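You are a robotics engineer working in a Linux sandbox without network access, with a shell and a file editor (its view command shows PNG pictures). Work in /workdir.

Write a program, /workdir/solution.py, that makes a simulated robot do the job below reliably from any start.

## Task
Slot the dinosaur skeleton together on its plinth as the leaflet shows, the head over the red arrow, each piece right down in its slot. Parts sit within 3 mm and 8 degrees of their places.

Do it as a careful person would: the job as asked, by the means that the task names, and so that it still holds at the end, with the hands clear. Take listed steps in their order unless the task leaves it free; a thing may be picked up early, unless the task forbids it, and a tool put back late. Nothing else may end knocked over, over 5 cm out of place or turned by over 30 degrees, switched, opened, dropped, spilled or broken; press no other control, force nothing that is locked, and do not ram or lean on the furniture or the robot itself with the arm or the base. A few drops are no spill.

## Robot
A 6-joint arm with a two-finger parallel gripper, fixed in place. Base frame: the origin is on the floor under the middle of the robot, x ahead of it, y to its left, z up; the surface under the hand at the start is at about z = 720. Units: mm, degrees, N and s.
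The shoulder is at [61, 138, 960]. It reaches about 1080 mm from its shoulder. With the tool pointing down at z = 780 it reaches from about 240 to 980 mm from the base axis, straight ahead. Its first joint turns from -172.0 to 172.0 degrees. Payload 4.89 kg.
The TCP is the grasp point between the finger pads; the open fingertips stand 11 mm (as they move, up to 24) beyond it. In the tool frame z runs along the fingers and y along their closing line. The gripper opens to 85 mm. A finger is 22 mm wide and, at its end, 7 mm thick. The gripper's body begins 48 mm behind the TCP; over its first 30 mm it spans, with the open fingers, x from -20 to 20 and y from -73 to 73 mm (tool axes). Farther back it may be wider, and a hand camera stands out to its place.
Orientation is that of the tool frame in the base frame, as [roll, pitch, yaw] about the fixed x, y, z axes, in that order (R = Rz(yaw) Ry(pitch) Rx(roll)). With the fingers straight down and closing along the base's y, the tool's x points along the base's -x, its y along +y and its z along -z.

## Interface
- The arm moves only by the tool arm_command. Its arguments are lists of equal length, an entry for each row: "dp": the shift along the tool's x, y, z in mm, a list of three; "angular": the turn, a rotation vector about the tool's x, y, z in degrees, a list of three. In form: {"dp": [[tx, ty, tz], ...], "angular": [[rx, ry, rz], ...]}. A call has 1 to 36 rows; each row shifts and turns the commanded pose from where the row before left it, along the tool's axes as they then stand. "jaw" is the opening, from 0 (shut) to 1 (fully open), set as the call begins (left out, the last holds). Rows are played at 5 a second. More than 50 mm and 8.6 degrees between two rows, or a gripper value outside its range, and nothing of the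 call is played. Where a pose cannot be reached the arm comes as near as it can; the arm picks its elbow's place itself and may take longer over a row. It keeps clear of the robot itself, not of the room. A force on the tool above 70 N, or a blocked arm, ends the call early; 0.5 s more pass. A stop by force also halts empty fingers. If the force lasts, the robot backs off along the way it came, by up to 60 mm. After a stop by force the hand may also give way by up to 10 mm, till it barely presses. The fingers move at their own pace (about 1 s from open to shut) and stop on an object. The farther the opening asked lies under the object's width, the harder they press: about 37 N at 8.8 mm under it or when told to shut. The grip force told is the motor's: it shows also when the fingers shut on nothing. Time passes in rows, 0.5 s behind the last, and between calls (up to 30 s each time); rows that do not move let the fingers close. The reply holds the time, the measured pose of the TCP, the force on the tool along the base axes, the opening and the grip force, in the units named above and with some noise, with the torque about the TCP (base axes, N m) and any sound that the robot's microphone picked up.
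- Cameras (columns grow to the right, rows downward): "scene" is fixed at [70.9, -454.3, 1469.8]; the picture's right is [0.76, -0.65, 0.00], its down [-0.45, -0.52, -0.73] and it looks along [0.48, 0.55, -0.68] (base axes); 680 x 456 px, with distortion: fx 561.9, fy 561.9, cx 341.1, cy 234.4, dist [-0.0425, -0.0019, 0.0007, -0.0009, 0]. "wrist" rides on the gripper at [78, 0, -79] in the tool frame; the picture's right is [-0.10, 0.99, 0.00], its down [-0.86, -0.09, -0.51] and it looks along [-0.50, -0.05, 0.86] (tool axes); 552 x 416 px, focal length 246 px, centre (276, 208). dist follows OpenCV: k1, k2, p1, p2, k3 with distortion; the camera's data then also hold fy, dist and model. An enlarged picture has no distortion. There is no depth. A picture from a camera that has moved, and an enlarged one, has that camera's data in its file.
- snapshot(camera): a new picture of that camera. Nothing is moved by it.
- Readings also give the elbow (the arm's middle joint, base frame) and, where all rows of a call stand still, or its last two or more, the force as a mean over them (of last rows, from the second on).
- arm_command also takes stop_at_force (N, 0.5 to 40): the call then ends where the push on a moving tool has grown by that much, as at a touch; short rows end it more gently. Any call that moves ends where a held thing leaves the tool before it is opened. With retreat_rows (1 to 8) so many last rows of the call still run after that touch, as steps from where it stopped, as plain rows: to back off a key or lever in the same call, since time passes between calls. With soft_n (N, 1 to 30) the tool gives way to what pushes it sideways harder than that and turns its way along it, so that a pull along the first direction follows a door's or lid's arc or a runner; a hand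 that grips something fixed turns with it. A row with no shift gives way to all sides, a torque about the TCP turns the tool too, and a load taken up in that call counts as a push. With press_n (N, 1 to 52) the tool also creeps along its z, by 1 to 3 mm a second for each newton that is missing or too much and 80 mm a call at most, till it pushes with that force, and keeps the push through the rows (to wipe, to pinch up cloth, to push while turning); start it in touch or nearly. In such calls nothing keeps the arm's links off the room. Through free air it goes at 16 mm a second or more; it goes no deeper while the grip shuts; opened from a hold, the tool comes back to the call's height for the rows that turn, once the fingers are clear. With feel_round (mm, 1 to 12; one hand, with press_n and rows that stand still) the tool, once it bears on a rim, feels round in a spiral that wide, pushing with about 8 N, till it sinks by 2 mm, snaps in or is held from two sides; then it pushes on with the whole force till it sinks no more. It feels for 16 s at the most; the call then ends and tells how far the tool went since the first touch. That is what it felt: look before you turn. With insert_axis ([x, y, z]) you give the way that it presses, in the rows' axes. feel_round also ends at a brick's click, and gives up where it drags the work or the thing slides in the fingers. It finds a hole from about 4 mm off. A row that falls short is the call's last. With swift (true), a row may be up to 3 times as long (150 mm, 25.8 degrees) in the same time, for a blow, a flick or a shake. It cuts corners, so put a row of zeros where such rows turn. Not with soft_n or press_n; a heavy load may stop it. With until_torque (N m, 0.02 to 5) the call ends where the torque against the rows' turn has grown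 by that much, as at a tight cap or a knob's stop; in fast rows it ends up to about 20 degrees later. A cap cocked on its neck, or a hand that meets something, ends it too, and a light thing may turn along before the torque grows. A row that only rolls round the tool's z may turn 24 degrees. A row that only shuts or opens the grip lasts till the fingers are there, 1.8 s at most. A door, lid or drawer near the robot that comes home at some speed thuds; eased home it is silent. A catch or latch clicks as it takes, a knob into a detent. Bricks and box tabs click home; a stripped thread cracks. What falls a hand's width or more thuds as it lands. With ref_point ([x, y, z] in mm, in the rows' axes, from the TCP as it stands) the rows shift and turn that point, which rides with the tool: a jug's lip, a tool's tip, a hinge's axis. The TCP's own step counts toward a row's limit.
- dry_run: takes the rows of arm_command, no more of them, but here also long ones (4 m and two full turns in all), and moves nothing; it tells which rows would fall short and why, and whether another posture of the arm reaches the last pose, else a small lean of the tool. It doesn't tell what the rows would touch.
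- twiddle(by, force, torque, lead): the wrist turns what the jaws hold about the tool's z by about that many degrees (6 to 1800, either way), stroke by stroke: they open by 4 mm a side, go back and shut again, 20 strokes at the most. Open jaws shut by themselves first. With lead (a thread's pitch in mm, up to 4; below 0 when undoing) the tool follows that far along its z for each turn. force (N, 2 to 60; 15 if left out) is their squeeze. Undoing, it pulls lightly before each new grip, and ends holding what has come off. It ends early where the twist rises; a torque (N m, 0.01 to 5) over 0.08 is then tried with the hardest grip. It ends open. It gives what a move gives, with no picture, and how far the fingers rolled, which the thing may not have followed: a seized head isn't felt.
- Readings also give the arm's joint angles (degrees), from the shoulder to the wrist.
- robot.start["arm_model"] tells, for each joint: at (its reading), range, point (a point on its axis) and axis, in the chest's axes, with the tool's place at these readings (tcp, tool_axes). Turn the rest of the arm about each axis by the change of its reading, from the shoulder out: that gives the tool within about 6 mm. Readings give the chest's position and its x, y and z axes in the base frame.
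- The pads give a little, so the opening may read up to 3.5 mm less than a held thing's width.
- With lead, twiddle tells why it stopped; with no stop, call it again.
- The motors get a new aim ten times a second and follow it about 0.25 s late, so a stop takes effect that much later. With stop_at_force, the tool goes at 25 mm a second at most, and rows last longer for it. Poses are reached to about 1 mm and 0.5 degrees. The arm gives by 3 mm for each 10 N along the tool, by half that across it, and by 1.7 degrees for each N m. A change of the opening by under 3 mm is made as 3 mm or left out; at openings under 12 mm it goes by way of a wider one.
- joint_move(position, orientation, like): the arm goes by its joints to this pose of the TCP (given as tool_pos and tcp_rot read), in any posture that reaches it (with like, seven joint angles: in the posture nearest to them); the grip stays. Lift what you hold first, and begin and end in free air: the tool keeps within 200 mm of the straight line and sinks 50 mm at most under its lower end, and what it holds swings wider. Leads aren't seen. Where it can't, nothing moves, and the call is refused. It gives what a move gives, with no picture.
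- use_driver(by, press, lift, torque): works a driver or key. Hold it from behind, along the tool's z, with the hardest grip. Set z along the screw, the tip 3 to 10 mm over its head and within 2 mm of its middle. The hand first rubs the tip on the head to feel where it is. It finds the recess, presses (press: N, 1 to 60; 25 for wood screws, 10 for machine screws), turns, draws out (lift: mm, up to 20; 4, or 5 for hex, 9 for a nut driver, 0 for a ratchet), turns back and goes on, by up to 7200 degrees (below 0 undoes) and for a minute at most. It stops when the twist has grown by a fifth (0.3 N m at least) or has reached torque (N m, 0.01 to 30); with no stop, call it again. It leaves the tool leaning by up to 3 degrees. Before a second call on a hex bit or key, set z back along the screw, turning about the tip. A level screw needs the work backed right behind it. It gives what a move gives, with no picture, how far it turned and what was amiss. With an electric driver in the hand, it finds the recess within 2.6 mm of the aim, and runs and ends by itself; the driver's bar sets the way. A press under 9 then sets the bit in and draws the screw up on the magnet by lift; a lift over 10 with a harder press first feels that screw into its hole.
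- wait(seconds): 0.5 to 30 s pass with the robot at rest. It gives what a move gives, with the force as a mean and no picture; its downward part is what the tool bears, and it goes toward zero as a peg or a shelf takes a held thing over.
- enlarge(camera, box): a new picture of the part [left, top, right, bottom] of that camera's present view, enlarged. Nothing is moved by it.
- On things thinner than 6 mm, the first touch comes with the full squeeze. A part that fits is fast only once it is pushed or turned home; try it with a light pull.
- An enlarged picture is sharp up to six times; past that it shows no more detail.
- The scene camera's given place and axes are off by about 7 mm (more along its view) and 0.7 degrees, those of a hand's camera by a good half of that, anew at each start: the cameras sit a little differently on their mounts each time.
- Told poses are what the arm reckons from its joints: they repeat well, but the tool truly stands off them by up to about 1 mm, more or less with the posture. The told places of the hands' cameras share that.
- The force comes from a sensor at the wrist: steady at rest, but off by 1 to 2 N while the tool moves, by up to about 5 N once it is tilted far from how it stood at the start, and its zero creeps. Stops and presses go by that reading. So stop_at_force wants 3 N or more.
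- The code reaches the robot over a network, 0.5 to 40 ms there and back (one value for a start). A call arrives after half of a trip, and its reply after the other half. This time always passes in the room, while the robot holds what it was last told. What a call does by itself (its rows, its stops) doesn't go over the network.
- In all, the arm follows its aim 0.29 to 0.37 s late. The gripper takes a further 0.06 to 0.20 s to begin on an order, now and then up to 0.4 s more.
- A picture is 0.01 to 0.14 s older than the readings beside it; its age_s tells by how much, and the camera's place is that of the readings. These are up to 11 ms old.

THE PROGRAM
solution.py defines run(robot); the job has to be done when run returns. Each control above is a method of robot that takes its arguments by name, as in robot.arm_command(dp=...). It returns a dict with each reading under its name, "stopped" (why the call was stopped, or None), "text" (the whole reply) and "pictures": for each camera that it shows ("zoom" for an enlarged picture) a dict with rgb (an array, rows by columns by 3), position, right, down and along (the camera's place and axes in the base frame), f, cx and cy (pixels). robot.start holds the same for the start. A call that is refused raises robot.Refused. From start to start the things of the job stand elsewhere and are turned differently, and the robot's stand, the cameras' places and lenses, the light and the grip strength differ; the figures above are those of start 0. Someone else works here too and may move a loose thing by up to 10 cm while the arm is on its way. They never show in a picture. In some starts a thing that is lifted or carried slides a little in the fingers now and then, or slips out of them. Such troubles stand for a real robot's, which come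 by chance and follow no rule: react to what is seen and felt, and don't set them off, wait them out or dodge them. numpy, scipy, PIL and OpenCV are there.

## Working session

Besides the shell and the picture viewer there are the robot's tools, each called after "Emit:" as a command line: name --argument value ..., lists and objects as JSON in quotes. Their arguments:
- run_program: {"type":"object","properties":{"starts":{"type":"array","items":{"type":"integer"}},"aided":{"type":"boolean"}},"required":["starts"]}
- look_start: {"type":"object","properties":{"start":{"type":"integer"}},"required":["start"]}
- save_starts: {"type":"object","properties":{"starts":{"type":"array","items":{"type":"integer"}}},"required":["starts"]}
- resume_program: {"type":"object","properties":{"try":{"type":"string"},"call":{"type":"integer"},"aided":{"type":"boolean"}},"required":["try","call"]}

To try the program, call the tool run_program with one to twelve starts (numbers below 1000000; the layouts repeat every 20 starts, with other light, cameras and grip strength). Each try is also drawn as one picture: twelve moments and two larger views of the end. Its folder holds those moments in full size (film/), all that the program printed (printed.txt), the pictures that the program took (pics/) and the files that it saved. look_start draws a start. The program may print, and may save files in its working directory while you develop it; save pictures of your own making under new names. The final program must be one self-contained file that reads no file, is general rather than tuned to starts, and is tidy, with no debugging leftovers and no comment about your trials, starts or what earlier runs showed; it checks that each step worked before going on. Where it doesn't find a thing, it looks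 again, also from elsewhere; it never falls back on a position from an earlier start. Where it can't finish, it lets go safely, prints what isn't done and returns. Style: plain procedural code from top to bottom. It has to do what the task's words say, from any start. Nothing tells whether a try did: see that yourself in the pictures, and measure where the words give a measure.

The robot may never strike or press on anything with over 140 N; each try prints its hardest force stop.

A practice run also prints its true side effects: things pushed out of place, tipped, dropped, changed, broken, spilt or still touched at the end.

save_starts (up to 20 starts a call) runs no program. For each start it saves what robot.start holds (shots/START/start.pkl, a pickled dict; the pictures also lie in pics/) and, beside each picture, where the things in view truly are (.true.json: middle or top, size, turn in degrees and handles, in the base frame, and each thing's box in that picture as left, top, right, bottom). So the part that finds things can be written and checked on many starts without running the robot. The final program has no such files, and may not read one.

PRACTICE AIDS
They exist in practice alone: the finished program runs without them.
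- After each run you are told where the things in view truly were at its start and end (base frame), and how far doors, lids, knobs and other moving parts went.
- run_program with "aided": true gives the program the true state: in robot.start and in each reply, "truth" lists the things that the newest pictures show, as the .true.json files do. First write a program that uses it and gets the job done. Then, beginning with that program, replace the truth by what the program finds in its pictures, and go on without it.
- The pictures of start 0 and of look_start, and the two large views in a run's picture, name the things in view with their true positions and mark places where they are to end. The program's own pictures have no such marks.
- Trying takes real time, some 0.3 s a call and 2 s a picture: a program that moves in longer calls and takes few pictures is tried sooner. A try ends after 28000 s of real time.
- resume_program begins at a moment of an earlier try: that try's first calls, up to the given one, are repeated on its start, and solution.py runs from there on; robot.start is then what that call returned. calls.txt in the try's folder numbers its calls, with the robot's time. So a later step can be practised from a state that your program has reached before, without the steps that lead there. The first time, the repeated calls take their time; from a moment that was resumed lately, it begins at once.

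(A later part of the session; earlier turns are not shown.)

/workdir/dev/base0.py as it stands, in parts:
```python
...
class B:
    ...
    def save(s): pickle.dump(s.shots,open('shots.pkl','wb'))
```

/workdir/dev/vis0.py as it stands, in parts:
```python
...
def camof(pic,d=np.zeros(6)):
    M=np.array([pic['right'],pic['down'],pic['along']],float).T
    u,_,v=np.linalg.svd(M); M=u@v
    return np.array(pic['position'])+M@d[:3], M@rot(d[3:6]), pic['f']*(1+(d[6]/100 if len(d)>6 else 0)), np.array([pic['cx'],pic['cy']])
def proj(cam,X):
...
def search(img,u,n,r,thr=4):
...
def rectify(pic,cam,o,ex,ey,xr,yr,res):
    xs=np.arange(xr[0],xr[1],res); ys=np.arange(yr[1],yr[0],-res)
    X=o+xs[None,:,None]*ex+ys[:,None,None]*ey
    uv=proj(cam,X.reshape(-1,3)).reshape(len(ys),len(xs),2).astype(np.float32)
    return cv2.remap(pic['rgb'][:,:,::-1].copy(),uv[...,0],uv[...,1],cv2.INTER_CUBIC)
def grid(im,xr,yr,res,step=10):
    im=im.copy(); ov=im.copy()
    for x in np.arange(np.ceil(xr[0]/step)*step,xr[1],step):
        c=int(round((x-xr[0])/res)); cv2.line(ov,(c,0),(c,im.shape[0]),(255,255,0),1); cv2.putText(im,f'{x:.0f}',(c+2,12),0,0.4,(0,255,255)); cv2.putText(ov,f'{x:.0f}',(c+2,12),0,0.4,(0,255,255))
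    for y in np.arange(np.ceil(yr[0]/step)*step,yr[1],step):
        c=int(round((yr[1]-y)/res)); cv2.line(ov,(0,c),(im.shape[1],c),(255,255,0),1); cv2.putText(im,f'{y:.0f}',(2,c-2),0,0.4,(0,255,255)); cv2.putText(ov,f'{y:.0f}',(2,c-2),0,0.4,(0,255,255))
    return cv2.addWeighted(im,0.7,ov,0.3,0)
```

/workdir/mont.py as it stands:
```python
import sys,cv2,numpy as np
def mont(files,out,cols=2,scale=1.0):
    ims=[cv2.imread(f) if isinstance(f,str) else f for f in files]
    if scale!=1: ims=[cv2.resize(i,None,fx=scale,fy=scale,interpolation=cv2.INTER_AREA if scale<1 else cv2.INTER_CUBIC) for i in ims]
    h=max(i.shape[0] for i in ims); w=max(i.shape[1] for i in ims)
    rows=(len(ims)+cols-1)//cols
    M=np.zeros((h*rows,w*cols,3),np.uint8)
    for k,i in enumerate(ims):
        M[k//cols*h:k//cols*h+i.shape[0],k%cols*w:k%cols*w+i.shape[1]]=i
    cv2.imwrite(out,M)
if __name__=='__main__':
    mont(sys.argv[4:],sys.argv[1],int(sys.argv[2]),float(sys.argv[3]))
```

View /workdir/tmp/a.png

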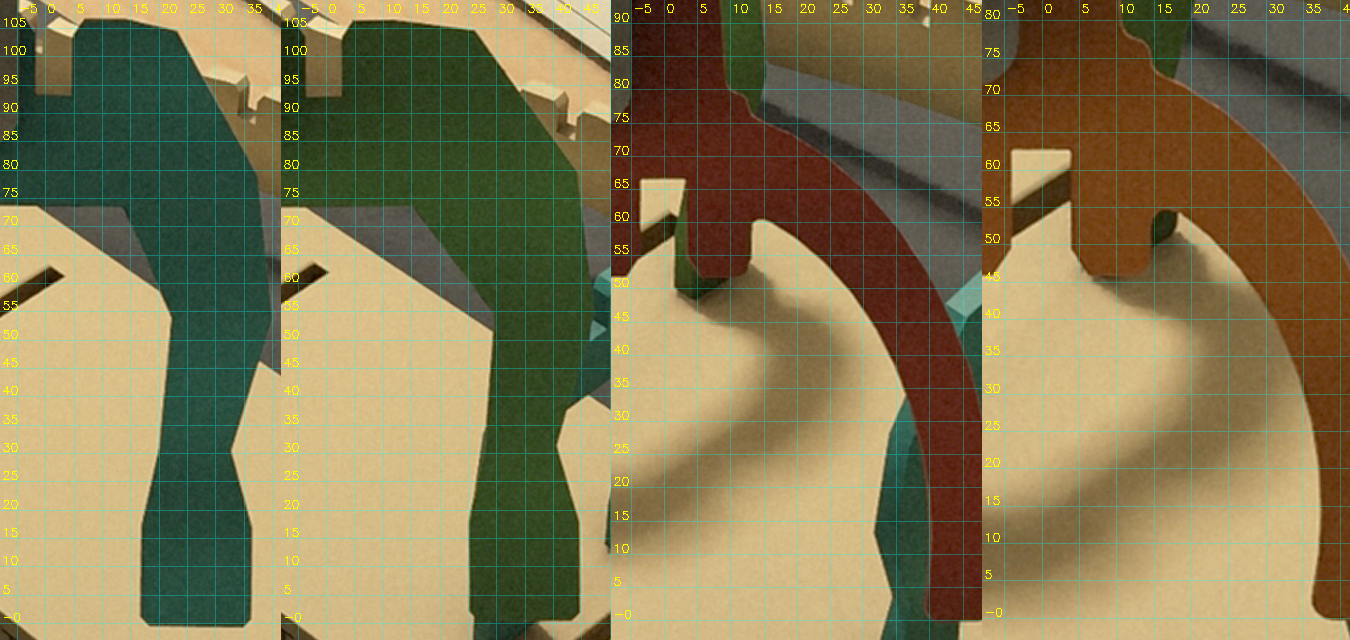

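View /workdir/tmp/b.png

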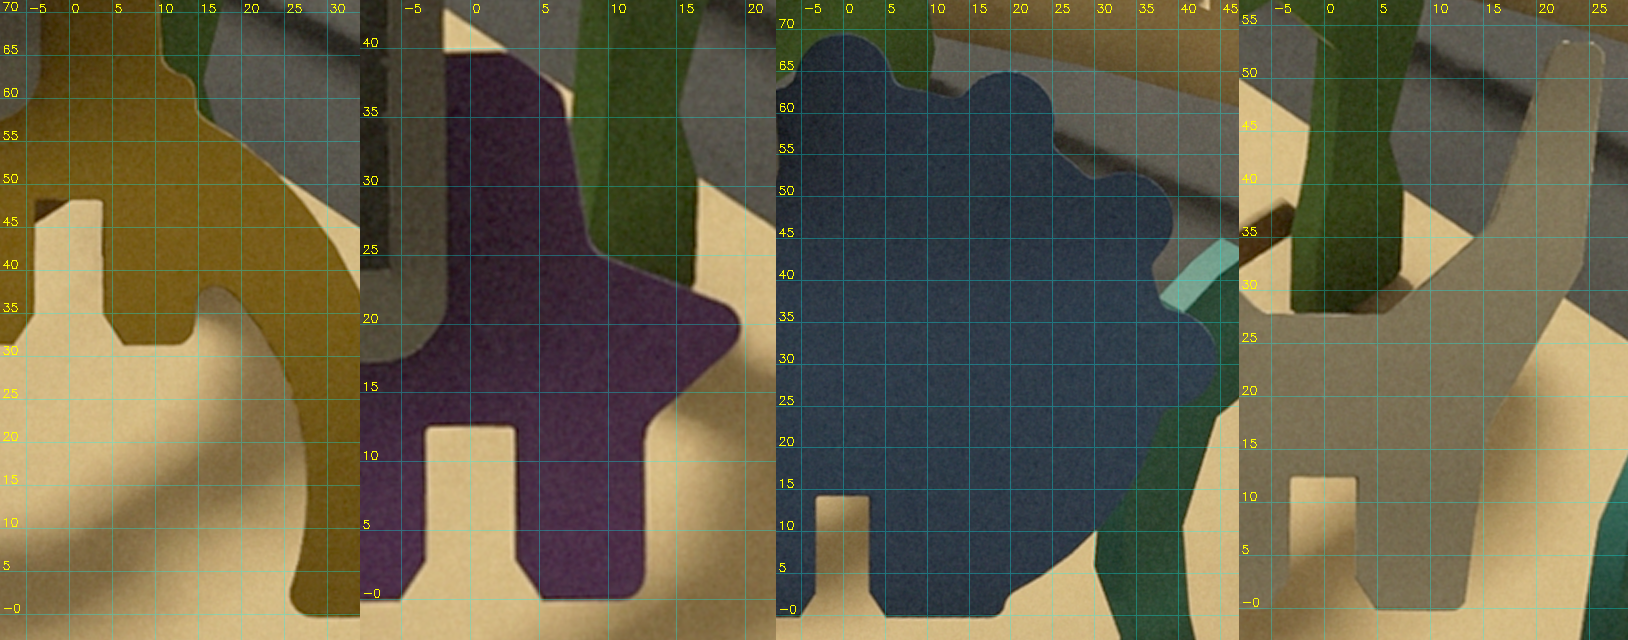

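```bash
cd /workdir; cat > dev/outl2.py <<'EOF'
import sys,json; sys.path.insert(0,'/workdir/dev'); sys.path.insert(0,'/workdir')
from vis0 import *
from mont import mont
out,size=pickle.load(open('dev/outl.pkl','rb'))
S=pickle.load(open('runs/004_start0/shots.pkl','rb'))
def rib(n,inner,outer,k):
    h=size[n][2]; t=h-29.2
    return [(3.2,t),(3.2,t-10.6),(5.1,t-13.4),(10.2,t-13.4),(11.3,t-12.2),(11.4,inner[0][1]*k-1.6)]+[(x*k,y*k) for x,y in inner+outer]+[(11.2,t+10.8),(8.4,t+12.8),(7.6,h-3.8),(4,h)]
H={'FL':[(11.9,73.6),(21.9,53.1),(19.9,30),(17.2,17.5),(17.2,1.2),(18.4,0),(34.2,0),(35.4,1.2),(35.4,17.5),(32,30.2),(38.5,53),(35.8,79.4),(21.8,104.3),(11,105.9),(5.3,105.9),(3.2,102.9),(3.2,92.9)],
'HL':[(15.5,73.5),(30.5,53),(28.5,30),(25.8,17.5),(25.8,1.2),(27,0),(42.8,0),(44,1.2),(44,17.5),(40.5,30.5),(47.2,53),(44.4,79.4),(26.7,104.3),(13,105.9),(5.3,105.9),(3.2,102.9),(3.2,92.9)],
'L':rib('L',[(15,61),(23.1,55.3),(29.9,47.5),(35.1,38.3),(38.9,26.6),(40.5,14),(39.6,1.5),(40.8,0.0)],[(47.5,0),(48.8,1.2),(49.7,15.0),(47.9,30.9),(43.0,45.3),(35.4,58.3),(25.7,68.9),(13,76.2)],.902),
'M':rib('M',[(17.2,55.2),(24,50),(30.7,40.8),(35.0,31.5),(37.3,21.4),(37.7,11.5),(36.5,1.6),(38.2,0)],[(45.6,0),(47.1,1.3),(48.4,14.7),(46.7,30.8),(41.9,45.4),(34.5,57.5),(25,67.2),(14.5,73.5)],.79),
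'S':rib('S',[(17.3,38.4),(21,35),(25.1,28.1),(27.6,19.5),(27.9,10.7),(26,2.2),(27.6,0)],[(35.3,0),(37,1.3),(38.5,13),(37.4,25.9),(33,39),(25.5,49.7),(14.5,58.4)],.8),
'T':[(3.2,12.5),(3.2,2.8),(5.1,0),(11.3,0),(12.5,1.4),(12.6,12.3),(18.9,18.3),(19.1,20.9),(8.5,25.2),(6.6,36.7),(2.7,39.5)],
'FR':[(3.2,14.1),(3.2,2.7),(5.1,0),(18.3,0),(19.8,2.6),(25.5,6),(31.1,10.8),(35.8,17.5),(38.3,24.1),(42.5,25.9),(44.5,29.8),(43.2,34.6),(38.2,37.2),(36.7,41.3),(39.4,46.2),(38.4,50.6),(34.6,52.9),(29.3,52.2),(25.0,55.9),(24.4,61.8),(20.9,64.9),(16.8,64.5),(13.9,61.8),(6.3,63.2),(4.6,67.2),(1.8,69.4)],
'HO':[(3.2,12.5),(3.2,2.7),(5.1,0),(12.8,0),(15.2,17.3),(24.0,32),(25.7,52.4),(24.8,53.3),(21.2,53.3),(15.2,36.1),(5.6,27.8)]}
def full(h): h=np.array(h,float); return np.vstack([h,h[::-1]*[-1,1]])
res={};ims=[]
for n,h in H.items():
    h=np.array(h,float); h0=h.copy(); o,ex,k=out[n]; k/= {'L':.902,'M':.79,'S':.8}.get(n,1)
    g=np.array([*o,np.arctan2(ex[1],ex[0]),k],float)
    img=cv2.GaussianBlur(60*np.log(S[n]['rgb'].astype(np.float32)+60),(0,0),0.9)
    F=full(h); ln=np.linalg.norm(np.roll(F,-1,0)-F,axis=1)
    ei=np.concatenate([[i]*max(2,int(l/0.5)) for i,l in enumerate(ln)]); et=np.concatenate([(np.arange(max(2,int(l/0.5)))+.5)/max(2,int(l/0.5)) for l in ln])
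    def pix(F,g): e=np.array([np.cos(g[2]),np.sin(g[2])]); return g[:2]+g[3]*(F[:,:1]*e+F[:,1:]*np.array([e[1],-e[0]]))
    def pts(p):
        F=pix(full(p[4:].reshape(-1,2)),p); G=np.roll(F,-1,0); return F[ei]+(G-F)[ei]*et[:,None],(G-F)[ei]
    loc=F[ei]+(np.roll(F,-1,0)-F)[ei]*et[:,None]
    use=~((loc[:,0]<0)&(loc[:,1]>size[n][2]-25))
    p=np.r_[g,h.ravel()]
    for it,r in enumerate([8,6,5,5,5,4,3,3,2,2]):
        u,t=pts(p); t/=np.linalg.norm(t,axis=1)[:,None]; nn=np.c_[t[:,1],-t[:,0]]
        off,ok=search(img,u,nn,r,1.2); ok&=use
        J=np.array([((pts(p+1e-4*e)[0]-u)*nn).sum(1)/1e-4 for e in np.eye(len(p))]).T[ok]; b=off[ok]
        lam=np.r_[[1e-3]*4,[1e5 if it<3 else 6]*(len(p)-4)]; d=np.zeros(len(p))
        for _ in range(5):
            w=1/(1+((b-J@d)/(r/3))**2); d=np.linalg.solve(J.T@(J*w[:,None])+np.diag(lam),J.T@(w*b))
        p+=d
    h=p[4:].reshape(-1,2).copy(); h[:,1]-=np.sort(h[:,1])[:2].mean()
    kx,kz=size[n][1]/2/h[:,0].max(),size[n][2]/h[:,1].max(); h*=kz
    print(n,'rms px',np.std(b-J@d).round(2),'kx,kz',kx.round(4),kz.round(4),'px/mm',(p[3]/kz/S[n]['f']*650).round(4),' '.join(f'{x:.1f},{y:.1f}' for x,y in h)); res[n]=h
    im=(255*(S[n]['rgb'][:,:,::-1]/255.)**0.7).astype(np.uint8).copy(); cv2.polylines(im,[(pix(full(p[4:].reshape(-1,2)),p)*16).astype(np.int32)],True,(255,255,255),1,cv2.LINE_AA,4); ims.append(im[:420,160:640])
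mont(ims,'tmp/a.png',4,0.75); pickle.dump(res,open('dev/halves.pkl','wb'))
ims=[]
p,R=S['BB']['pose']
for k in range(4):
    pic=S[f'BB{k}']; ex=R[:,0]*np.sign(R[:,0]@pic['right']); xr,yr=((k-1.5)*110-60,(k-1.5)*110+60),(-65,15)
    im=rectify(pic,camof(pic),p,ex,-R[:,2],xr,yr,0.16); ims.append(grid((255*(im/255.)**0.7).astype(np.uint8),xr,yr,0.16))
mont(ims,'tmp/b.png',2)
EOF
python3 dev/outl2.py
```

```text
FL rms px 0.23 kx,kz 0.9955 0.9951 px/mm 1.0337 12.5,73.0 21.2,53.9 19.3,30.6 16.4,17.5 16.3,1.4 17.8,0.0 34.1,-0.0 35.6,1.4 35.7,17.0 31.7,30.7 38.5,53.8 35.7,78.8 21.3,103.9 11.7,105.9 5.2,105.7 3.1,102.6 3.1,92.4
HL rms px 0.39 kx,kz 0.9949 0.9955 px/mm 1.0339 15.5,73.1 29.8,54.0 27.9,31.0 25.0,17.4 25.0,1.9 26.2,-0.0 42.9,0.0 44.4,1.5 44.3,17.7 40.4,30.8 47.2,54.0 44.4,79.0 26.5,104.0 12.7,105.9 5.2,105.9 3.2,102.9 3.1,92.6
L rms px 0.5 kx,kz 0.9963 1.0081 px/mm 1.0318 3.1,60.6 3.3,50.1 5.1,47.1 10.4,47.2 11.5,48.4 12.1,54.7 14.2,55.1 20.8,50.4 27.7,42.5 31.8,34.9 35.2,24.6 36.9,12.5 35.9,1.3 37.1,-0.0 43.4,0.0 44.7,1.4 45.4,13.9 43.7,27.8 39.2,41.8 32.1,53.9 23.8,62.5 12.1,69.7 11.4,72.1 8.5,73.0 7.6,85.7 3.7,89.5
M rms px 0.5 kx,kz 0.9925 1.0043 px/mm 1.0353 3.2,49.9 3.1,39.5 5.1,36.5 10.0,36.5 11.4,37.5 11.7,42.9 14.0,43.7 18.8,39.9 24.2,32.7 27.9,24.2 29.4,16.9 29.7,9.6 28.6,1.3 30.2,-0.0 36.5,0.0 37.8,1.6 38.7,12.3 37.1,24.6 33.7,35.4 27.5,46.0 20.7,52.8 12.1,58.4 11.4,61.0 8.8,62.5 7.4,74.6 4.4,78.7
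S rms px 0.5 kx,kz 0.9975 0.9998 px/mm 1.0358 3.1,38.4 3.2,27.9 5.1,25.0 10.3,25.0 11.4,26.0 11.8,29.7 14.1,30.5 16.7,27.8 20.0,22.2 21.8,15.5 21.9,8.1 20.4,1.4 21.7,0.0 28.3,-0.0 29.8,1.3 30.9,11.0 29.9,21.3 26.2,31.6 20.9,39.2 12.0,46.5 11.5,49.3 8.7,51.0 7.9,63.5 4.0,67.4
T rms px 0.23 kx,kz 0.9879 1.0059 px/mm 1.0278 3.2,12.5 3.2,2.9 5.2,-0.0 11.4,0.0 12.6,1.3 12.6,12.5 19.6,18.8 19.2,20.9 8.5,25.6 6.7,36.6 2.8,39.5
FR rms px 0.48 kx,kz 0.9894 1.0019 px/mm 1.0295 3.2,14.5 3.2,2.9 5.2,-0.0 18.5,0.0 19.9,2.7 25.7,6.3 31.3,11.4 35.8,17.9 38.2,24.6 42.7,26.4 44.8,29.9 43.6,34.7 37.9,37.9 36.7,41.8 39.6,46.2 38.6,51.0 34.2,53.4 29.3,52.1 25.2,56.4 24.7,62.3 21.1,65.2 16.8,64.8 13.8,62.0 6.5,63.7 5.0,67.2 1.5,69.4
HO rms px 0.47 kx,kz 0.9945 0.9979 px/mm 1.0511 3.0,12.3 3.1,2.8 5.1,-0.1 13.2,0.1 15.2,17.0 23.8,32.3 25.7,52.2 24.7,53.2 21.3,53.3 14.7,35.6 5.5,27.5
```

View /workdir/tmp/a.png

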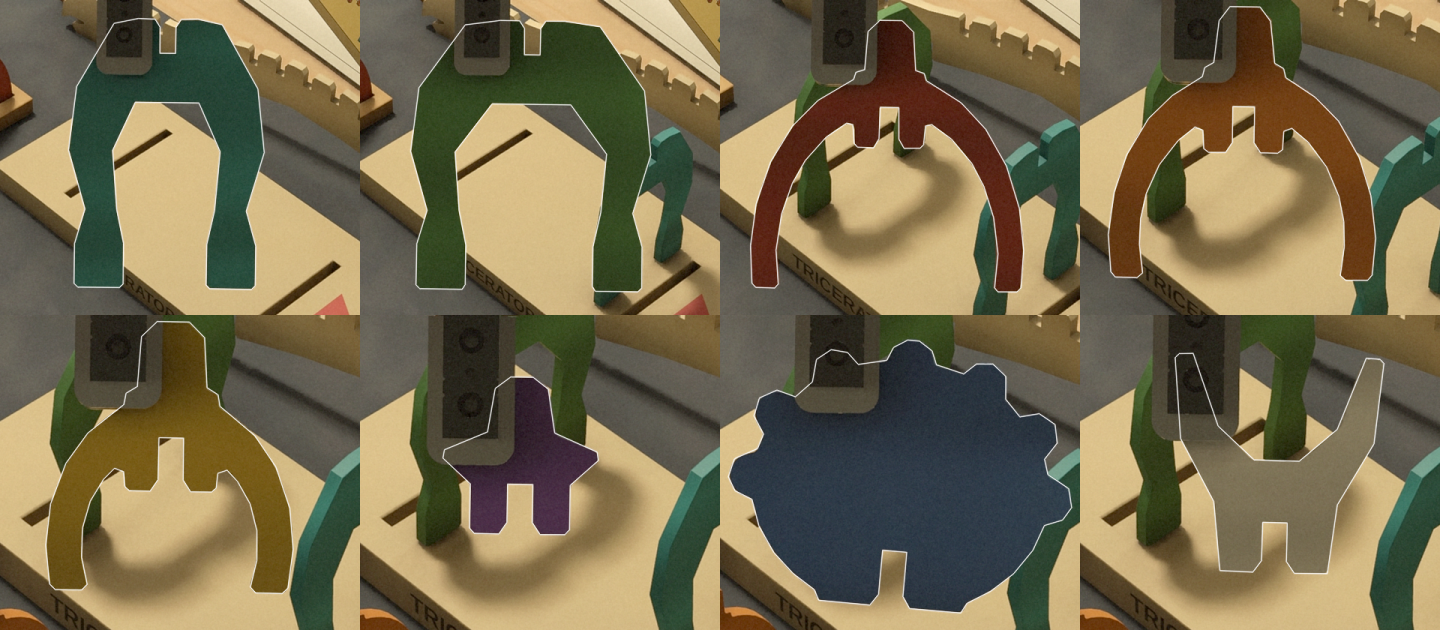

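View /workdir/tmp/b.png

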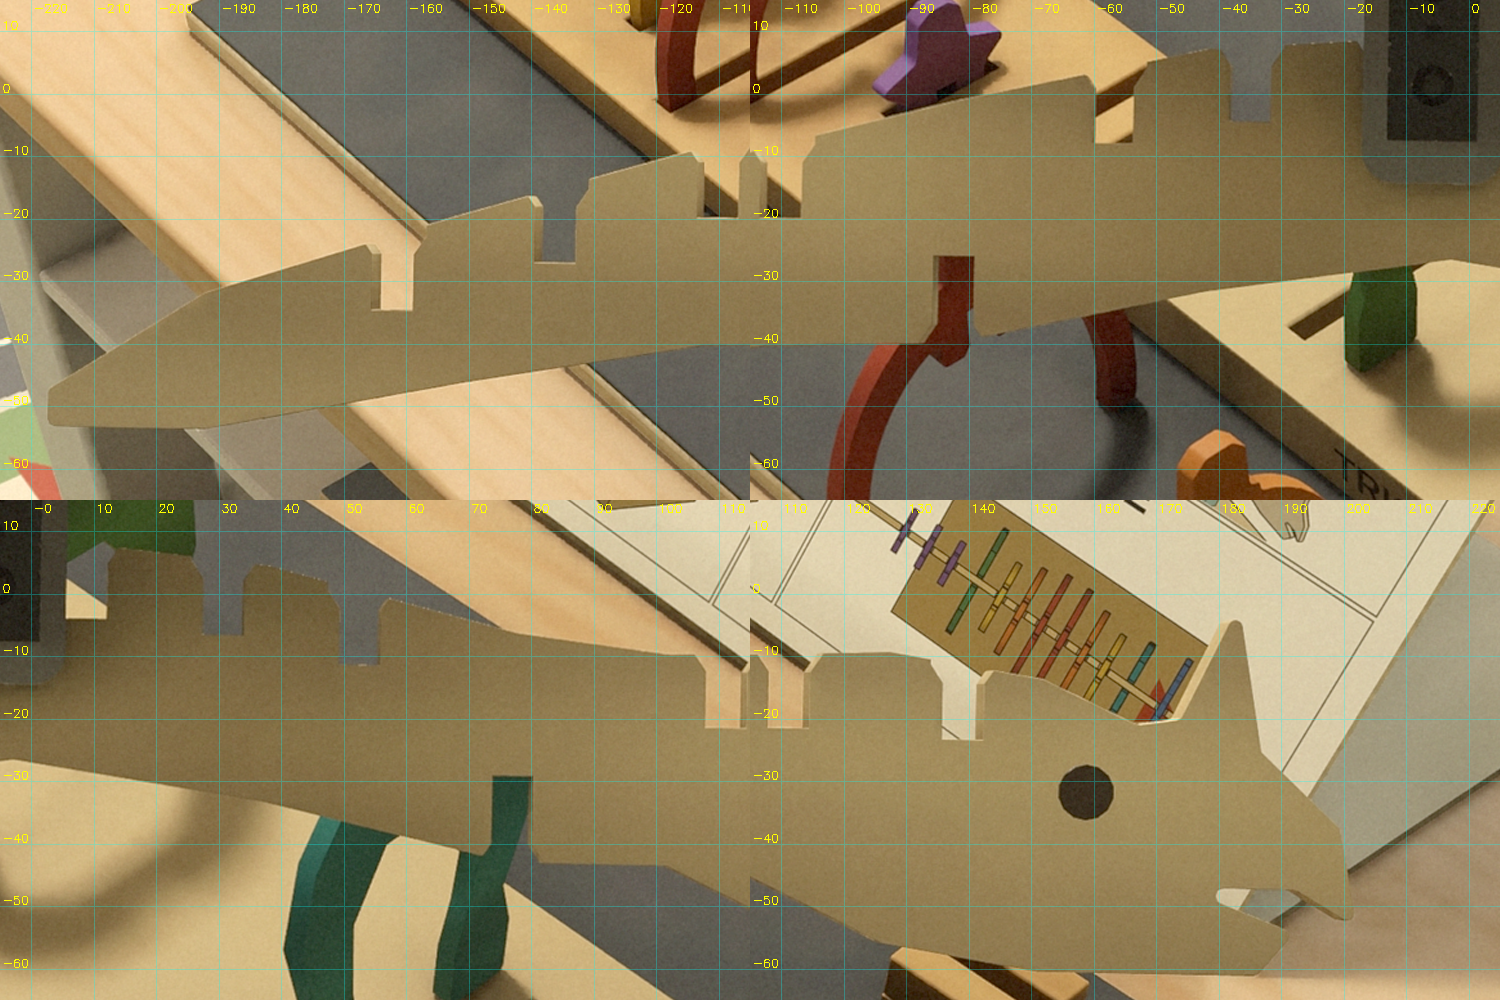

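```bash
cd /workdir; mkdir -p src; cat > dev/bb0.py <<'EOF'
import numpy as np,textwrap,pickle
P=np.array([(-217.3,-52.2), (-216.5,-53.2), (-192,-53.6), (-150,-46), (-112.5,-40.2), (-87.6,-39.8), (-85.7,-37), (-85.7,-26), (-79.2,-26), (-79.2,-35.5), (-77.3,-38.7), (-44,-31.8), (-3,-26.5), (38,-33.2), (71.9,-41.8), (73.8,-39), (73.8,-29.1), (80.2,-29.1), (80.2,-40.5), (81.8,-43), (101.5,-43.5), (124.5,-55.3), (150.5,-60.3), (186,-61.2), (190.8,-54.2), (179.6,-49.2), (179.9,-47.3), (190,-47.3), (199.5,-52.3), (201.5,-51.5), (199.3,-37), (186.8,-25.3), (183.6,-4.7), (182,-4.4), (173.8,-20.3), (167,-21), (152,-13.6), (144,-12.4), (142.2,-14.8), (142.2,-23.5), (135.8,-23.4), (135.8,-14), (133.8,-10.6), (127,-9.4), (116,-9.6), (114.3,-12.4), (114.3,-21.5), (107.9,-21.4), (107.9,-12.3), (106.2,-9.7), (101,-9.6), (78,-6.3), (57.3,-0.7), (55.7,-2.7), (55.7,-11.3), (49.3,-11.2), (49.3,-1.5), (47.5,2), (36,4.7), (34,2.3), (34,-6.7), (27.5,-6.6), (27.5,3.3), (25.8,6.2), (14,7.5), (12.3,5), (12.3,-4), (5.8,-4), (5.8,5.5), (4,8.3), (-2,8.9), (-7.6,8.7), (-9.4,6), (-9.4,-3.3), (-15.9,-3.2), (-15.9,5.8), (-17.7,8.4), (-29.5,7.9), (-31.5,4.8), (-31.6,-4.5), (-38.2,-4.4), (-38.2,4.5), (-40,7.2), (-51.2,5.1), (-53.5,1.3), (-53.6,-7.9), (-59.9,-7.8), (-59.9,0.7), (-61.5,2.9), (-80,-0.5), (-104.3,-6.6), (-106.7,-10.8), (-106.8,-19.8), (-113.3,-19.7), (-113.3,-11.5), (-115,-9.4), (-130.3,-13.5), (-132.8,-18), (-132.9,-27.2), (-139.4,-27.1), (-139.4,-18.5), (-141,-16.4), (-156.3,-21), (-158.8,-25.6), (-158.9,-34.7), (-165.4,-34.6), (-165.4,-26), (-167,-24.2), (-192,-31.9), (-217,-47.2)])
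a=np.arctan2(-3.1,159.45); R=np.array([[np.cos(a),np.sin(a)],[-np.sin(a),np.cos(a)]])
P=(P-[-2.72,-27.55])@R.T/1.0345
np.save('dev/bb.npy',P)
EOF
python3 dev/bb0.py
cat > dev/mkmodels.py <<'EOF'
import numpy as np,textwrap,pickle
H=pickle.load(open('/workdir/dev/halves.pkl','rb')); P=np.load('/workdir/dev/bb.npy')
def txt(h,ind): return '\n'.join(textwrap.wrap(' '.join(f'{round(x,1)+0:g},{round(y,1)+0:g}' for x,y in h),98,initial_indent=' '*ind,subsequent_indent=' '*ind,break_on_hyphens=False))
nm={'FL':'foreleg','HL':'hind leg','L':'large rib','M':'medium rib','S':'small rib','T':'tail bone','FR':'frill','HO':'horns'}
o='# Outlines of the kit\'s plates in mm at nominal size. The cross pieces are symmetric: their right\n# halves are given, with y up from the foot.\nHALF_OUTLINES = {\n'
for k,n in nm.items():
    h=H[k].copy(); h[np.abs(h[:,1])<0.15,1]=0; h[np.abs(h[:,0]-3.15)<0.2,0]=3.2
    o+=f'    "{n}": """\n{txt(h,8)}""",\n'
o+='}\n# The backbone has x toward the head and its origin midway between the ends of its two leg slots.\nBACKBONE_OUTLINE = """\n'+txt(P,4)+'"""\n'
open('/workdir/src/10_models.py','w').write(o)
EOF
python3 dev/mkmodels.py
cat > src/00_head.py <<'EOF'
"""Slots the dinosaur skeleton together on its plinth.

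Every part of the kit is a flat plate of known outline, so each is found and measured by fitting its
edges in the pictures. The plinth gives the kit's size and calibrates both cameras. Poses are 4 x 4
matrices in the base frame; units are mm, degrees and N.
"""
import cv2
import numpy as np
from scipy.spatial.transform import Rotation

EOF
cat > src/20_geom.py <<'EOF'
THICKNESS = 5.97
PLINTH_SIZE = (260.0, 120.3, 19.4)
PLINTH_SLOTS = ((77.0, 6.4, 71.9), (-77.0, 6.4, 89.2))  # place along the plinth, width, length
ARROW = ((95.7, -19.1), (124.4, 0.0), (95.7, 19.1))
PLINTH_TOP_GUESS = 746.0

X, Y, Z = np.eye(3)


# ---------------------------------------------------------------- poses

def pose(axes=np.eye(3), origin=(0, 0, 0)):
    matrix = np.eye(4)
    matrix[:3, :3], matrix[:3, 3] = axes, origin
    return matrix


def shift(*vector):
    return pose(origin=vector)


def turn(vector):
    return pose(Rotation.from_rotvec(vector, degrees=True).as_matrix())


def inverse(matrix):
    return pose(matrix[:3, :3].T, -matrix[:3, :3].T @ matrix[:3, 3])


def apply(matrix, points):
    return np.asarray(points) @ matrix[:3, :3].T + matrix[:3, 3]


def turn_of(matrix):
    return Rotation.from_matrix(matrix[:3, :3]).as_rotvec(degrees=True)


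def nudged(matrix, change, pivot=np.zeros(3)):
    """The pose shifted by change[:3] and turned by change[3:] about a pivot, in its own axes."""
    return matrix @ shift(*(pivot + change[:3])) @ turn(change[3:]) @ shift(*-pivot)


def unit(vectors):
    return vectors / np.maximum(np.linalg.norm(vectors, axis=-1, keepdims=True), 1e-9)


def heading(vector):
    return np.degrees(np.arctan2(vector[1], vector[0]))


def wrapped(angle):
    return (angle + 180) % 360 - 180


def pointing_down(position, yaw):
    """A tool pose with the fingers down; the hand camera then looks toward the heading yaw."""
    return shift(*position) @ turn(yaw * Z) @ pose(np.diag([-1.0, 1.0, -1.0]))


# ---------------------------------------------------------------- shapes

def parse_outline(text):
    return np.array([pair.split(",") for pair in text.split()], float)


def rectangle(middle_x, length, width):
    return np.array([(-1, -1), (1, -1), (1, 1), (-1, 1)]) * (length / 2, width / 2) + (middle_x, 0)


def inside(shape, points):
    """Which of the points (x, y) lie within a plate's outline."""
    a, b = shape["sides"]
    x, y = points[:, :1], points[:, 1:2]
    spans = (a[:, 1] > y) != (b[:, 1] > y)
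    cut = a[:, 0] + (y - a[:, 1]) * (b[:, 0] - a[:, 0]) / (b[:, 1] - a[:, 1] + 1e-12)
    return (spans & (x < cut)).sum(1) % 2 == 1


def make_shape(loops, thickness, marks=(), spacing=1.5):
    """A plate between z = -thickness / 2 and +thickness / 2, with sample points on its edges.

    The first loop runs anticlockwise and holes clockwise; marks are printed on the +z face. An edge
    sample is a point, its tangent and the normals of the two faces that meet there.
    """
    half, edges = thickness / 2, []
    for number, loop in enumerate([*loops, *marks]):
        corners = np.c_[loop, np.zeros(len(loop))]
        sides = np.roll(corners, -1, 0) - corners
        normals = np.cross(unit(sides), Z)
        for corner, side, normal, before in zip(corners, sides, normals, np.roll(normals, 1, 0)):
            count = round(np.linalg.norm(side) / spacing)
            for point in corner + np.outer((np.arange(count) + 0.5) / max(count, 1), side):
                if number >= len(loops):
                    edges.append((point + half * Z, unit(side), Z, Z))
                else:
                    edges += [(point + half * face, unit(side), face, normal) for face in (Z, -Z)]
            if number < len(loops) and np.cross(before, normal)[2] > 0:
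                edges += [(corner + z * half * Z, Z, before, normal) for z in (-0.4, 0.4)]
    shape = {"half": half, "edges": np.array(edges), "outline": loops[0],
             "sides": (np.vstack(loops), np.vstack([np.roll(loop, -1, 0) for loop in loops])),
             "low": loops[0].min(0), "high": loops[0].max(0)}
    points = np.random.default_rng(0).uniform(shape["low"], shape["high"], (1500, 2))
    deep = np.all([inside(shape, points + 1.5 * way[:2]) for way in (X, -X, Y, -Y)], 0)
    shape["face"] = np.c_[points, np.zeros(len(points))][deep][:150]
    return shape


def make_kit():
    kit = {"backbone": make_shape([parse_outline(BACKBONE_OUTLINE)], THICKNESS, spacing=2.0)}
    for kind, text in HALF_OUTLINES.items():
        right = parse_outline(text)
        kit[kind] = make_shape([np.vstack([right, right[::-1] * (-1, 1)])], THICKNESS)
    slots = [rectangle(*slot)[::-1] for slot in PLINTH_SLOTS]
    kit["plinth"] = make_shape([rectangle(0, *PLINTH_SIZE[:2]), *slots], PLINTH_SIZE[2],
                               [np.array(ARROW)], spacing=3.0)
    return kit


KIT = make_kit()


def hidden_by(shape, placing, points, eye):
    """Which points a plate hides from the eye; placing maps the plate's axes to the base frame."""
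    back = np.linalg.inv(placing)
    start = apply(back, points)
    ray = apply(back, eye) - start + 1e-9
    bounds = np.array([[*shape["low"] - 1, -shape["half"]], [*shape["high"] + 1, shape["half"]]])
    cuts = (bounds[:, None] - start) / ray
    near, far = np.maximum(cuts.min(0).max(1), 0), np.minimum(cuts.max(0).min(1), 1)
    hidden = near < far
    if hidden.any():
        first = (start + ray * near[:, None])[hidden, :2]
        run = (ray * (far - near)[:, None])[hidden, None, :2]
        a, b = shape["sides"]
        side, gap = b - a, a - first[:, None]
        cross = run[..., 0] * side[:, 1] - run[..., 1] * side[:, 0] + 1e-12
        on_run = (gap[..., 0] * side[:, 1] - gap[..., 1] * side[:, 0]) / cross
        on_side = (gap[..., 0] * run[..., 1] - gap[..., 1] * run[..., 0]) / cross
        crossed = (abs(on_run - 0.5) < 0.5) & (abs(on_side - 0.5) < 0.5)
        hidden[hidden] = crossed.any(1) | inside(shape, first)
    return hidden


def fingertip_reach(opening):
    """How far the fingertips stand beyond the TCP: they swing on links as the jaws open."""
    return np.sqrt(57.2 ** 2 - (opening / 2 - 5.5) ** 2) - 33.0


def hand_plates(tool, opening, margin):
    """The gripper as a few plates, each with its placing."""
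    side = opening / 2 - 0.3 * margin
    tip = fingertip_reach(opening) + margin
    pad, finger = side + 7 + 1.3 * margin, side + 13.5 + 1.3 * margin
    parts = [([(side, tip), (side, tip - 39), (pad, tip - 39), (pad, tip)], 22),
             ([(pad, tip - 6), (pad, tip - 45), (finger, tip - 45), (finger, tip - 8)], 16),
             ([(side, tip - 38), (3, -95), (21, -95), (finger + 1, tip - 38)], 39),
             ([(finger, tip - 38), (30, -90), (side + 62, -70), (side + 31, tip - 46)], 27),
             ([(0, -48), (0, -300), (45, -300), (45, -80), (22, -48)], 42),
             ([(0, -90), (0, -300), (45, -300), (45, -90)], 90)]
    return [({"half": width / 2 + margin, "low": np.min(loop, 0), "high": np.max(loop, 0),
              "sides": (np.array(loop), np.roll(loop, -1, 0))},
             tool @ pose(np.c_[way * Y, Z, way * X]))
            for loop, width in parts for way in (1, -1)]


EOF
cat > src/30_vision.py <<'EOF'
# ---------------------------------------------------------------- pictures

def told_pose(picture):
    u, _, v = np.linalg.svd(np.array([picture[axis] for axis in ("right", "down", "along")]).T)
    return pose(u @ v, picture["position"])


def make_view(picture, mount, tool, opening):
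    """A picture with what is needed to measure in it; mount corrects its camera's told pose."""
    rgb = np.asarray(picture["rgb"], np.float32)
    tone = cv2.GaussianBlur(60 * np.log(rgb + 45), (0, 0), 0.8)
    noise = np.median(np.linalg.norm(tone[:, 2:] - tone[:, :-2], axis=2)) / 2
    return {"rgb": rgb, "tone": tone, "noise": max(noise, 0.15), "told": told_pose(picture),
            "mount": mount, "f": picture["f"], "tool": tool,
            "centre": np.array([picture["cx"], picture["cy"]]) - 0.5,
            "hand": hand_plates(tool, opening, 1.5)}


def camera_pose(view):
    return view["told"] @ view["mount"]["pose"]


def project(view, points):
    """Pixels and depths of points in the base frame."""
    seen = apply(inverse(camera_pose(view)), points)
    depth = np.maximum(seen[..., 2], 1.0)
    return seen[..., :2] / depth[..., None] * view["f"] + view["centre"], depth


def in_picture(view, pixels, margin=3):
    rows, columns = view["rgb"].shape[:2]
    return ((pixels >= margin) & (pixels < (columns - 1 - margin, rows - 1 - margin))).all(-1)


def read_pixels(image, pixels):
    pixels = pixels.astype(np.float32)
    return cv2.remap(image, pixels[..., 0], pixels[..., 1], cv2.INTER_LINEAR,
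                     borderMode=cv2.BORDER_REPLICATE)


def look_up(image, pixels, *layer):
    """The values at the nearest pixels; the border's stand for all that lie outside."""
    columns = np.clip(pixels[..., 0] + 0.5, 0, image.shape[1] - 1).astype(int)
    rows = np.clip(pixels[..., 1] + 0.5, 0, image.shape[0] - 1).astype(int)
    return image[(rows, columns, *layer)]


def direction_bin(x, y):
    return np.round(np.arctan2(y, x) * 12 / np.pi).astype(int) % 12


def edge_distances(view):
    """For twelve directions of an edge's normal, each pixel's distance to such an edge."""
    if "distances" not in view:
        dx, dy = (cv2.Sobel(view["tone"], cv2.CV_32F, *way) / 8 for way in ((1, 0), (0, 1)))
        xx, yy, xy = (dx * dx).sum(2), (dy * dy).sum(2), (dx * dy).sum(2)
        angle = np.arctan2(2 * xy, xx - yy) / 2
        strength = 20 * np.sqrt(np.hypot(xx - yy, 2 * xy)) / view["noise"]
        gx, gy = strength * np.cos(angle), strength * np.sin(angle)
        edges = cv2.Canny(gx.astype(np.int16), gy.astype(np.int16), 55, 90, L2gradient=True) > 0
        bins = direction_bin(gx, gy)
        layers = [~(edges & ((bins - k + 1) % 12 <= 2)) for k in range(12)]
        distances = np.dstack([cv2.distanceTransform(layer.astype(np.uint8), cv2.DIST_L2, 3)
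                               for layer in layers])
        distances[[0, -1]] = distances[:, [0, -1]] = 200
        view["distances"] = np.minimum(distances, 200).astype(np.float16)
    return view["distances"]


# ---------------------------------------------------------------- fitting plates to pictures

def placing_of(job, body, view):
    """Maps a body's nominal outline to the base frame. A held body's pose is in the tool frame."""
    place = view["tool"] @ body["pose"] if body.get("held") else body["pose"]
    return place @ np.diag([job["scale"]] * 3 + [1])


def unhidden(job, body, view, points):
    """Which points of a body lie in the picture, clear of the hand and of all known bodies."""
    eye = camera_pose(view)[:3, 3]
    clear = in_picture(view, project(view, points)[0])
    if not body.get("held"):
        clear &= points[:, 2] > body.get("hidden below", -np.inf)
    bodies = [body] + [other for other in job["bodies"] if other is not body]
    plates = [(KIT[other["kind"]], placing_of(job, other, view)) for other in bodies]
    for shape, placing in plates + view["hand"]:
        clear[clear] = ~hidden_by(shape, placing, points[clear], eye)
    return clear


def visible_edges(job, body, view):
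    """A body's edge samples that show in a view: points, pixels, normals, depths, silhouette."""
    placing = placing_of(job, body, view)
    points, tangents, first, second = KIT[body["kind"]]["edges"].transpose(1, 0, 2)
    to_eye = unit(apply(np.linalg.inv(placing), camera_pose(view)[:3, 3]) - points)
    facing = np.c_[(to_eye * first).sum(1), (to_eye * second).sum(1)]
    silhouette = facing[:, 0] * facing[:, 1] < 0
    pixels, depth = project(view, apply(placing, points))
    along = project(view, apply(placing, points + tangents))[0] - pixels
    per_mm = view["f"] / depth
    narrowest = facing.min(1) * 2 * KIT[body["kind"]]["half"] * per_mm
    keep = silhouette | ((narrowest > 3) & (tangents[:, 2] == 0))
    keep &= np.linalg.norm(along, axis=1) > 0.3 * per_mm
    if body["kind"] == "plinth":
        keep &= first[:, 2] > 0
    keep[keep] = unhidden(job, body, view, apply(placing, points + 0.05 * (first + second))[keep])
    normals = unit(along[:, ::-1] * (1, -1))
    return points[keep], pixels[keep], normals[keep], depth[keep], silhouette[keep]


def match_edges(job, body, view, reach):
    """Pairs each visible edge sample with the likeliest edge within reach pixels of it."""
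    points, pixels, normals, _, silhouette = visible_edges(job, body, view)
    offsets, found = np.zeros(len(points)), np.zeros(len(points), bool)
    if len(points):
        steps = np.arange(-reach - 1, reach + 1.01, 0.5)
        line = pixels[:, None] + normals[:, None] * steps[:, None]
        along = (normals[:, ::-1] * (1, -1))[:, None]
        profile = sum(read_pixels(view["tone"], line + k * along) for k in (-1.5, 0, 1.5)) / 3
        slope = np.linalg.norm(profile[:, 2:] - profile[:, :-2], axis=2)
        left, middle, right = slope[:, :-2], slope[:, 1:-1], slope[:, 2:]
        peaks = (middle > left) & (middle >= right) & (middle > 2.2 * view["noise"])
        merit = peaks * np.sqrt(middle) * np.exp(-(steps[2:-2] / reach) ** 2)
        best = np.arange(len(points)), merit.argmax(1)
        bend = np.minimum((left - 2 * middle + right)[best], -1e-6)
        offsets, found = steps[2:-2][best[1]] + 0.25 * (left - right)[best] / bend, peaks[best]
    return {"body": body, "view": view, "points": points[found], "normals": normals[found],
            "pixels": (pixels + normals * offsets[:, None])[found],
            "offsets": np.where(found, offsets, np.inf), "silhouette": silhouette}


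def free(node, spread, pivot=np.zeros(3)):
    """Frees a body's or a mount's pose for a fit, with the expected error in its own axes."""
    return {"node": node, "start": node["pose"].copy(), "spread": np.array(spread, float),
            "pivot": np.array(pivot, float)}


def solve(job, matches, freedoms, softness=1.0, fit_scale=False):
    """Robust least squares on matched edges; changes the freed poses and, if asked, the scale."""
    size = 6 * len(freedoms) + 1
    prior = np.r_[np.concatenate([f["spread"] for f in freedoms]), 0.05 if fit_scale else 1e-7]
    for _ in range(4):
        normal = np.diag(prior ** -2)
        pull = np.zeros(size)
        for k, freedom in enumerate(freedoms):
            moved, pivot = inverse(freedom["start"]) @ freedom["node"]["pose"], freedom["pivot"]
            pull[6 * k:6 * k + 6] = -np.r_[apply(moved, pivot) - pivot, turn_of(moved)]
        pull = normal @ pull
        for match in matches:
            body, view, normals = match["body"], match["view"], match["normals"]
            to_camera = inverse(camera_pose(view)) @ placing_of(job, body, view)
            seen = apply(to_camera, match["points"])
            ray, per_mm = seen[:, :2] / seen[:, 2:], view["f"] / seen[:, 2]
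            error = ((match["pixels"] - ray * view["f"] - view["centre"]) * normals).sum(1)
            in_camera = np.c_[normals, -(normals * ray).sum(1)] * per_mm[:, None]
            in_body = in_camera @ to_camera[:3, :3] / job["scale"]
            rows = np.zeros((len(error), size))
            rows[:, -1] = (in_body * match["points"]).sum(1)
            for k, freedom in enumerate(freedoms):
                if freedom["node"] is body:
                    arm = match["points"] * job["scale"] - freedom["pivot"]
                    rows[:, 6 * k:6 * k + 6] = np.c_[in_body, np.radians(np.cross(arm, in_body))]
                elif freedom["node"] is view["mount"]:
                    twist = np.radians(np.cross(seen, in_camera))
                    rows[:, 6 * k:6 * k + 6] = -np.c_[in_camera, twist]
            noise = np.hypot(0.4, 0.1 * per_mm) * softness
            weight = 1 / (noise ** 2 + error ** 2) / 4
            normal += rows.T @ (rows * weight[:, None])
            pull += rows.T @ (weight * error)
        change = np.linalg.solve(normal, pull)
        job["scale"] += change[-1]
        for k, freedom in enumerate(freedoms):
            node = freedom["node"]
            node["pose"] = nudged(node["pose"], change[6 * k:6 * k + 6], freedom["pivot"])
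    return np.linalg.inv(normal)


def refine(job, bodies, views, freedoms, reaches=(4, 3, 2, 2), fit_scale=False):
    for reach in reaches:
        matches = [match_edges(job, body, view, reach) for body in bodies for view in views]
        covariance = solve(job, matches, freedoms, reach / 2, fit_scale)
    return covariance


def support(job, body, views):
    """The share of a body's visible edge samples that lie on edges in the pictures."""
    hits = total = 0
    for view in views:
        depth = project(view, placing_of(job, body, view)[:3, 3])[1]
        match = match_edges(job, body, view, 2)
        weight = np.where(match["silhouette"], 1.0, 0.4)
        hits += weight[abs(match["offsets"]) < np.hypot(0.8, 0.2 * view["f"] / depth)].sum()
        total += weight.sum()
    return hits / (total + 5)


def align(job, body, views, span, pivot=np.zeros(3), count=3000):
    """Moves a body, by up to span in its own axes, to where its edges best meet the pictures'."""
    random, span = np.random.default_rng(0), np.array(span, float)
    samples = []
    for view in views:
        points, _, normals, depth, _ = visible_edges(job, body, view)
        if len(points) > 10:
            some = random.permutation(len(points))[:160]
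            samples.append((view, points[some] * job["scale"] - pivot,
                            direction_bin(*normals[some].T), view["f"] / depth.mean()))
    if not samples:
        return
    best = np.zeros((1, 6))
    for share in (1, 0.3, 0.12, 0.05):
        changes = best[random.integers(len(best), size=count)]
        changes = np.vstack([best, changes + share * span * random.uniform(-1, 1, (count, 6))])
        turns = Rotation.from_rotvec(changes[:, 3:], degrees=True).as_matrix()
        cost = 0
        for view, points, bins, per_mm in samples:
            moved = points @ turns.transpose(0, 2, 1) + (changes[:, :3] + pivot)[:, None]
            pixels = project(view, apply(placing_of(job, body, view), moved / job["scale"]))[0]
            cap = 1.5 + 0.3 * share * span[:3].max() * per_mm
            gaps = look_up(edge_distances(view), pixels, bins).astype(np.float32)
            cost = cost + np.minimum(gaps / cap, 1).sum(1)
        best = changes[np.argsort(cost)[:round(30 * share) + 2]]
    body["pose"] = nudged(body["pose"], best[0], pivot)


EOF
cat > dev/lib.py <<'EOF'
import glob,sys,pickle,json,time
sys.path.insert(0,'/workdir')
from mont import mont
_src=''.join(open(f).read() for f in sorted(glob.glob('/workdir/src/*.py')))
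open('/workdir/tmp/_all.py','w').write(_src)
exec(compile(_src,'/workdir/tmp/_all.py','exec'))
np.set_printoptions(precision=2,suppress=True,linewidth=200)
NAMES={'hind leg piece':'hind leg','foreleg piece':'foreleg','neck frill':'frill','horn piece':'horns','dinosaur plinth':'plinth'}
def draw(job,view,bodies,up=1,gamma=0.7):
    im=(255*(view['rgb'][:,:,::-1]/255.)**gamma).astype(np.uint8).copy()
    if up!=1: im=cv2.resize(im,None,fx=up,fy=up,interpolation=cv2.INTER_CUBIC)
    for b in bodies:
        px=visible_edges(job,b,view)[1]; off=match_edges(job,b,view,2)['offsets']
        for p,o in zip(px,off):
            cv2.circle(im,tuple((((p+.5)*up-.5)*16).astype(int).tolist()),12,(0,255,0) if abs(o)<1 else (255,0,255),-1,cv2.LINE_AA,4)
    return im
def six(T): return np.r_[T[:3,3],turn_of(T)]
def upright(p,yaw): return shift(*p)@turn(yaw*Z)@turn(90*X)
EOF
cat > dev/t2.py <<'EOF'
exec(open('/workdir/dev/lib.py').read())
shots=pickle.load(open('/workdir/runs/003_start0/shots.pkl','rb'))[1:]
c=np.load('dev/cal0.npy'); wm={'pose':nudged(np.eye(4),c[:6])}
pl={'kind':'plinth','pose':shift(569.25,51,749-9.87)@turn(-86.62*Z)}
job={'scale':1.017,'bodies':[pl]}
V=[make_view(p,wm,pose(ps[1],ps[0]),85) for _,ps,p in shots]
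t=time.time()
refine(job,[pl],V,[free(pl,[10,10,10,.1,.1,5]),free(wm,[5,5,5,1,1,1])],fit_scale=True)
print(time.time()-t,job['scale'],six(pl['pose']),six(wm['pose']),[round(support(job,pl,[v]),2) for v in V])
S=pickle.load(open('runs/004_start0/shots.pkl','rb')); sm={'pose':np.eye(4)}
mv=lambda n,m:make_view(S[n],m,pose(S[n]['pose'][1],S[n]['pose'][0]),S[n]['opening'])
SV=[mv(n,sm) for n in ('FL','HL','gripf0.07','BB')]
p2=dict(pl); job['bodies']=[]; t=time.time(); align(job,p2,SV[:1],[25,25,10,0,0,3]); refine(job,[p2],SV,[free(p2,[20,20,20,1,1,3])],(8,5,3,2)); print(time.time()-t,six(p2['pose']),support(job,p2,SV))
M=[dict(match_edges(job,p2,v,2),body=pl) for v in SV]; sm['pose']=inverse(SV[0]['told'])@pl['pose']@inverse(p2['pose'])@SV[0]['told']; print(six(sm['pose']))
bb={'kind':'backbone','pose':upright([684,90,760],102)}
W=[mv(f'bb{k}',wm) for k in range(4)]
align(job,bb,W,[10,5,5,0,1,2]); refine(job,[bb],W,[free(bb,[5,5,5,.3,2,2])]); print(six(bb['pose']),support(job,bb,W))
g=pointing_down([683.4,86.7,796.1],102)
hb={'kind':'backbone','held':True,'pose':inverse(g)@bb['pose']}
H=[mv(f'BB{k}',sm) for k in range(4)]
f=[free(hb,[5,5,.5,.1,.1,2])]; align(job,hb,H,[4,4,0,0,0,1]); refine(job,[hb],H,f); print(six(inverse(f[0]['start'])@hb['pose']),support(job,hb,H))
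mont([draw(job,v,[bb]) for v in W[1:3]]+[draw(job,v,[hb]) for v in (H[0],H[3])],'tmp/a.png',2)
EOF
python3 dev/t2.py
```

```text
0.08762001991271973 1.0170752272088999 [569.24  51.04 739.02   0.    -0.02 -86.63] [ 5.39  1.6  -7.5   0.5  -0.14  0.33] [np.float64(0.98), np.float64(0.98), np.float64(0.98), np.float64(0.97), np.float64(0.98), np.float64(0.98), np.float64(0.97), np.float64(0.98)]
0.30753445625305176 [565.97  55.77 752.47   0.28   0.67 -87.43] 0.7608032536858161
[ 7.75  6.66  8.2  -0.28 -0.17 -1.  ]
[683.14  90.31 758.74  63.39  77.61  78.1 ] 0.8319327731092437
[-0.43 -0.12 -0.43 -0.02  0.2  -0.34] 0.8842676311030742
```

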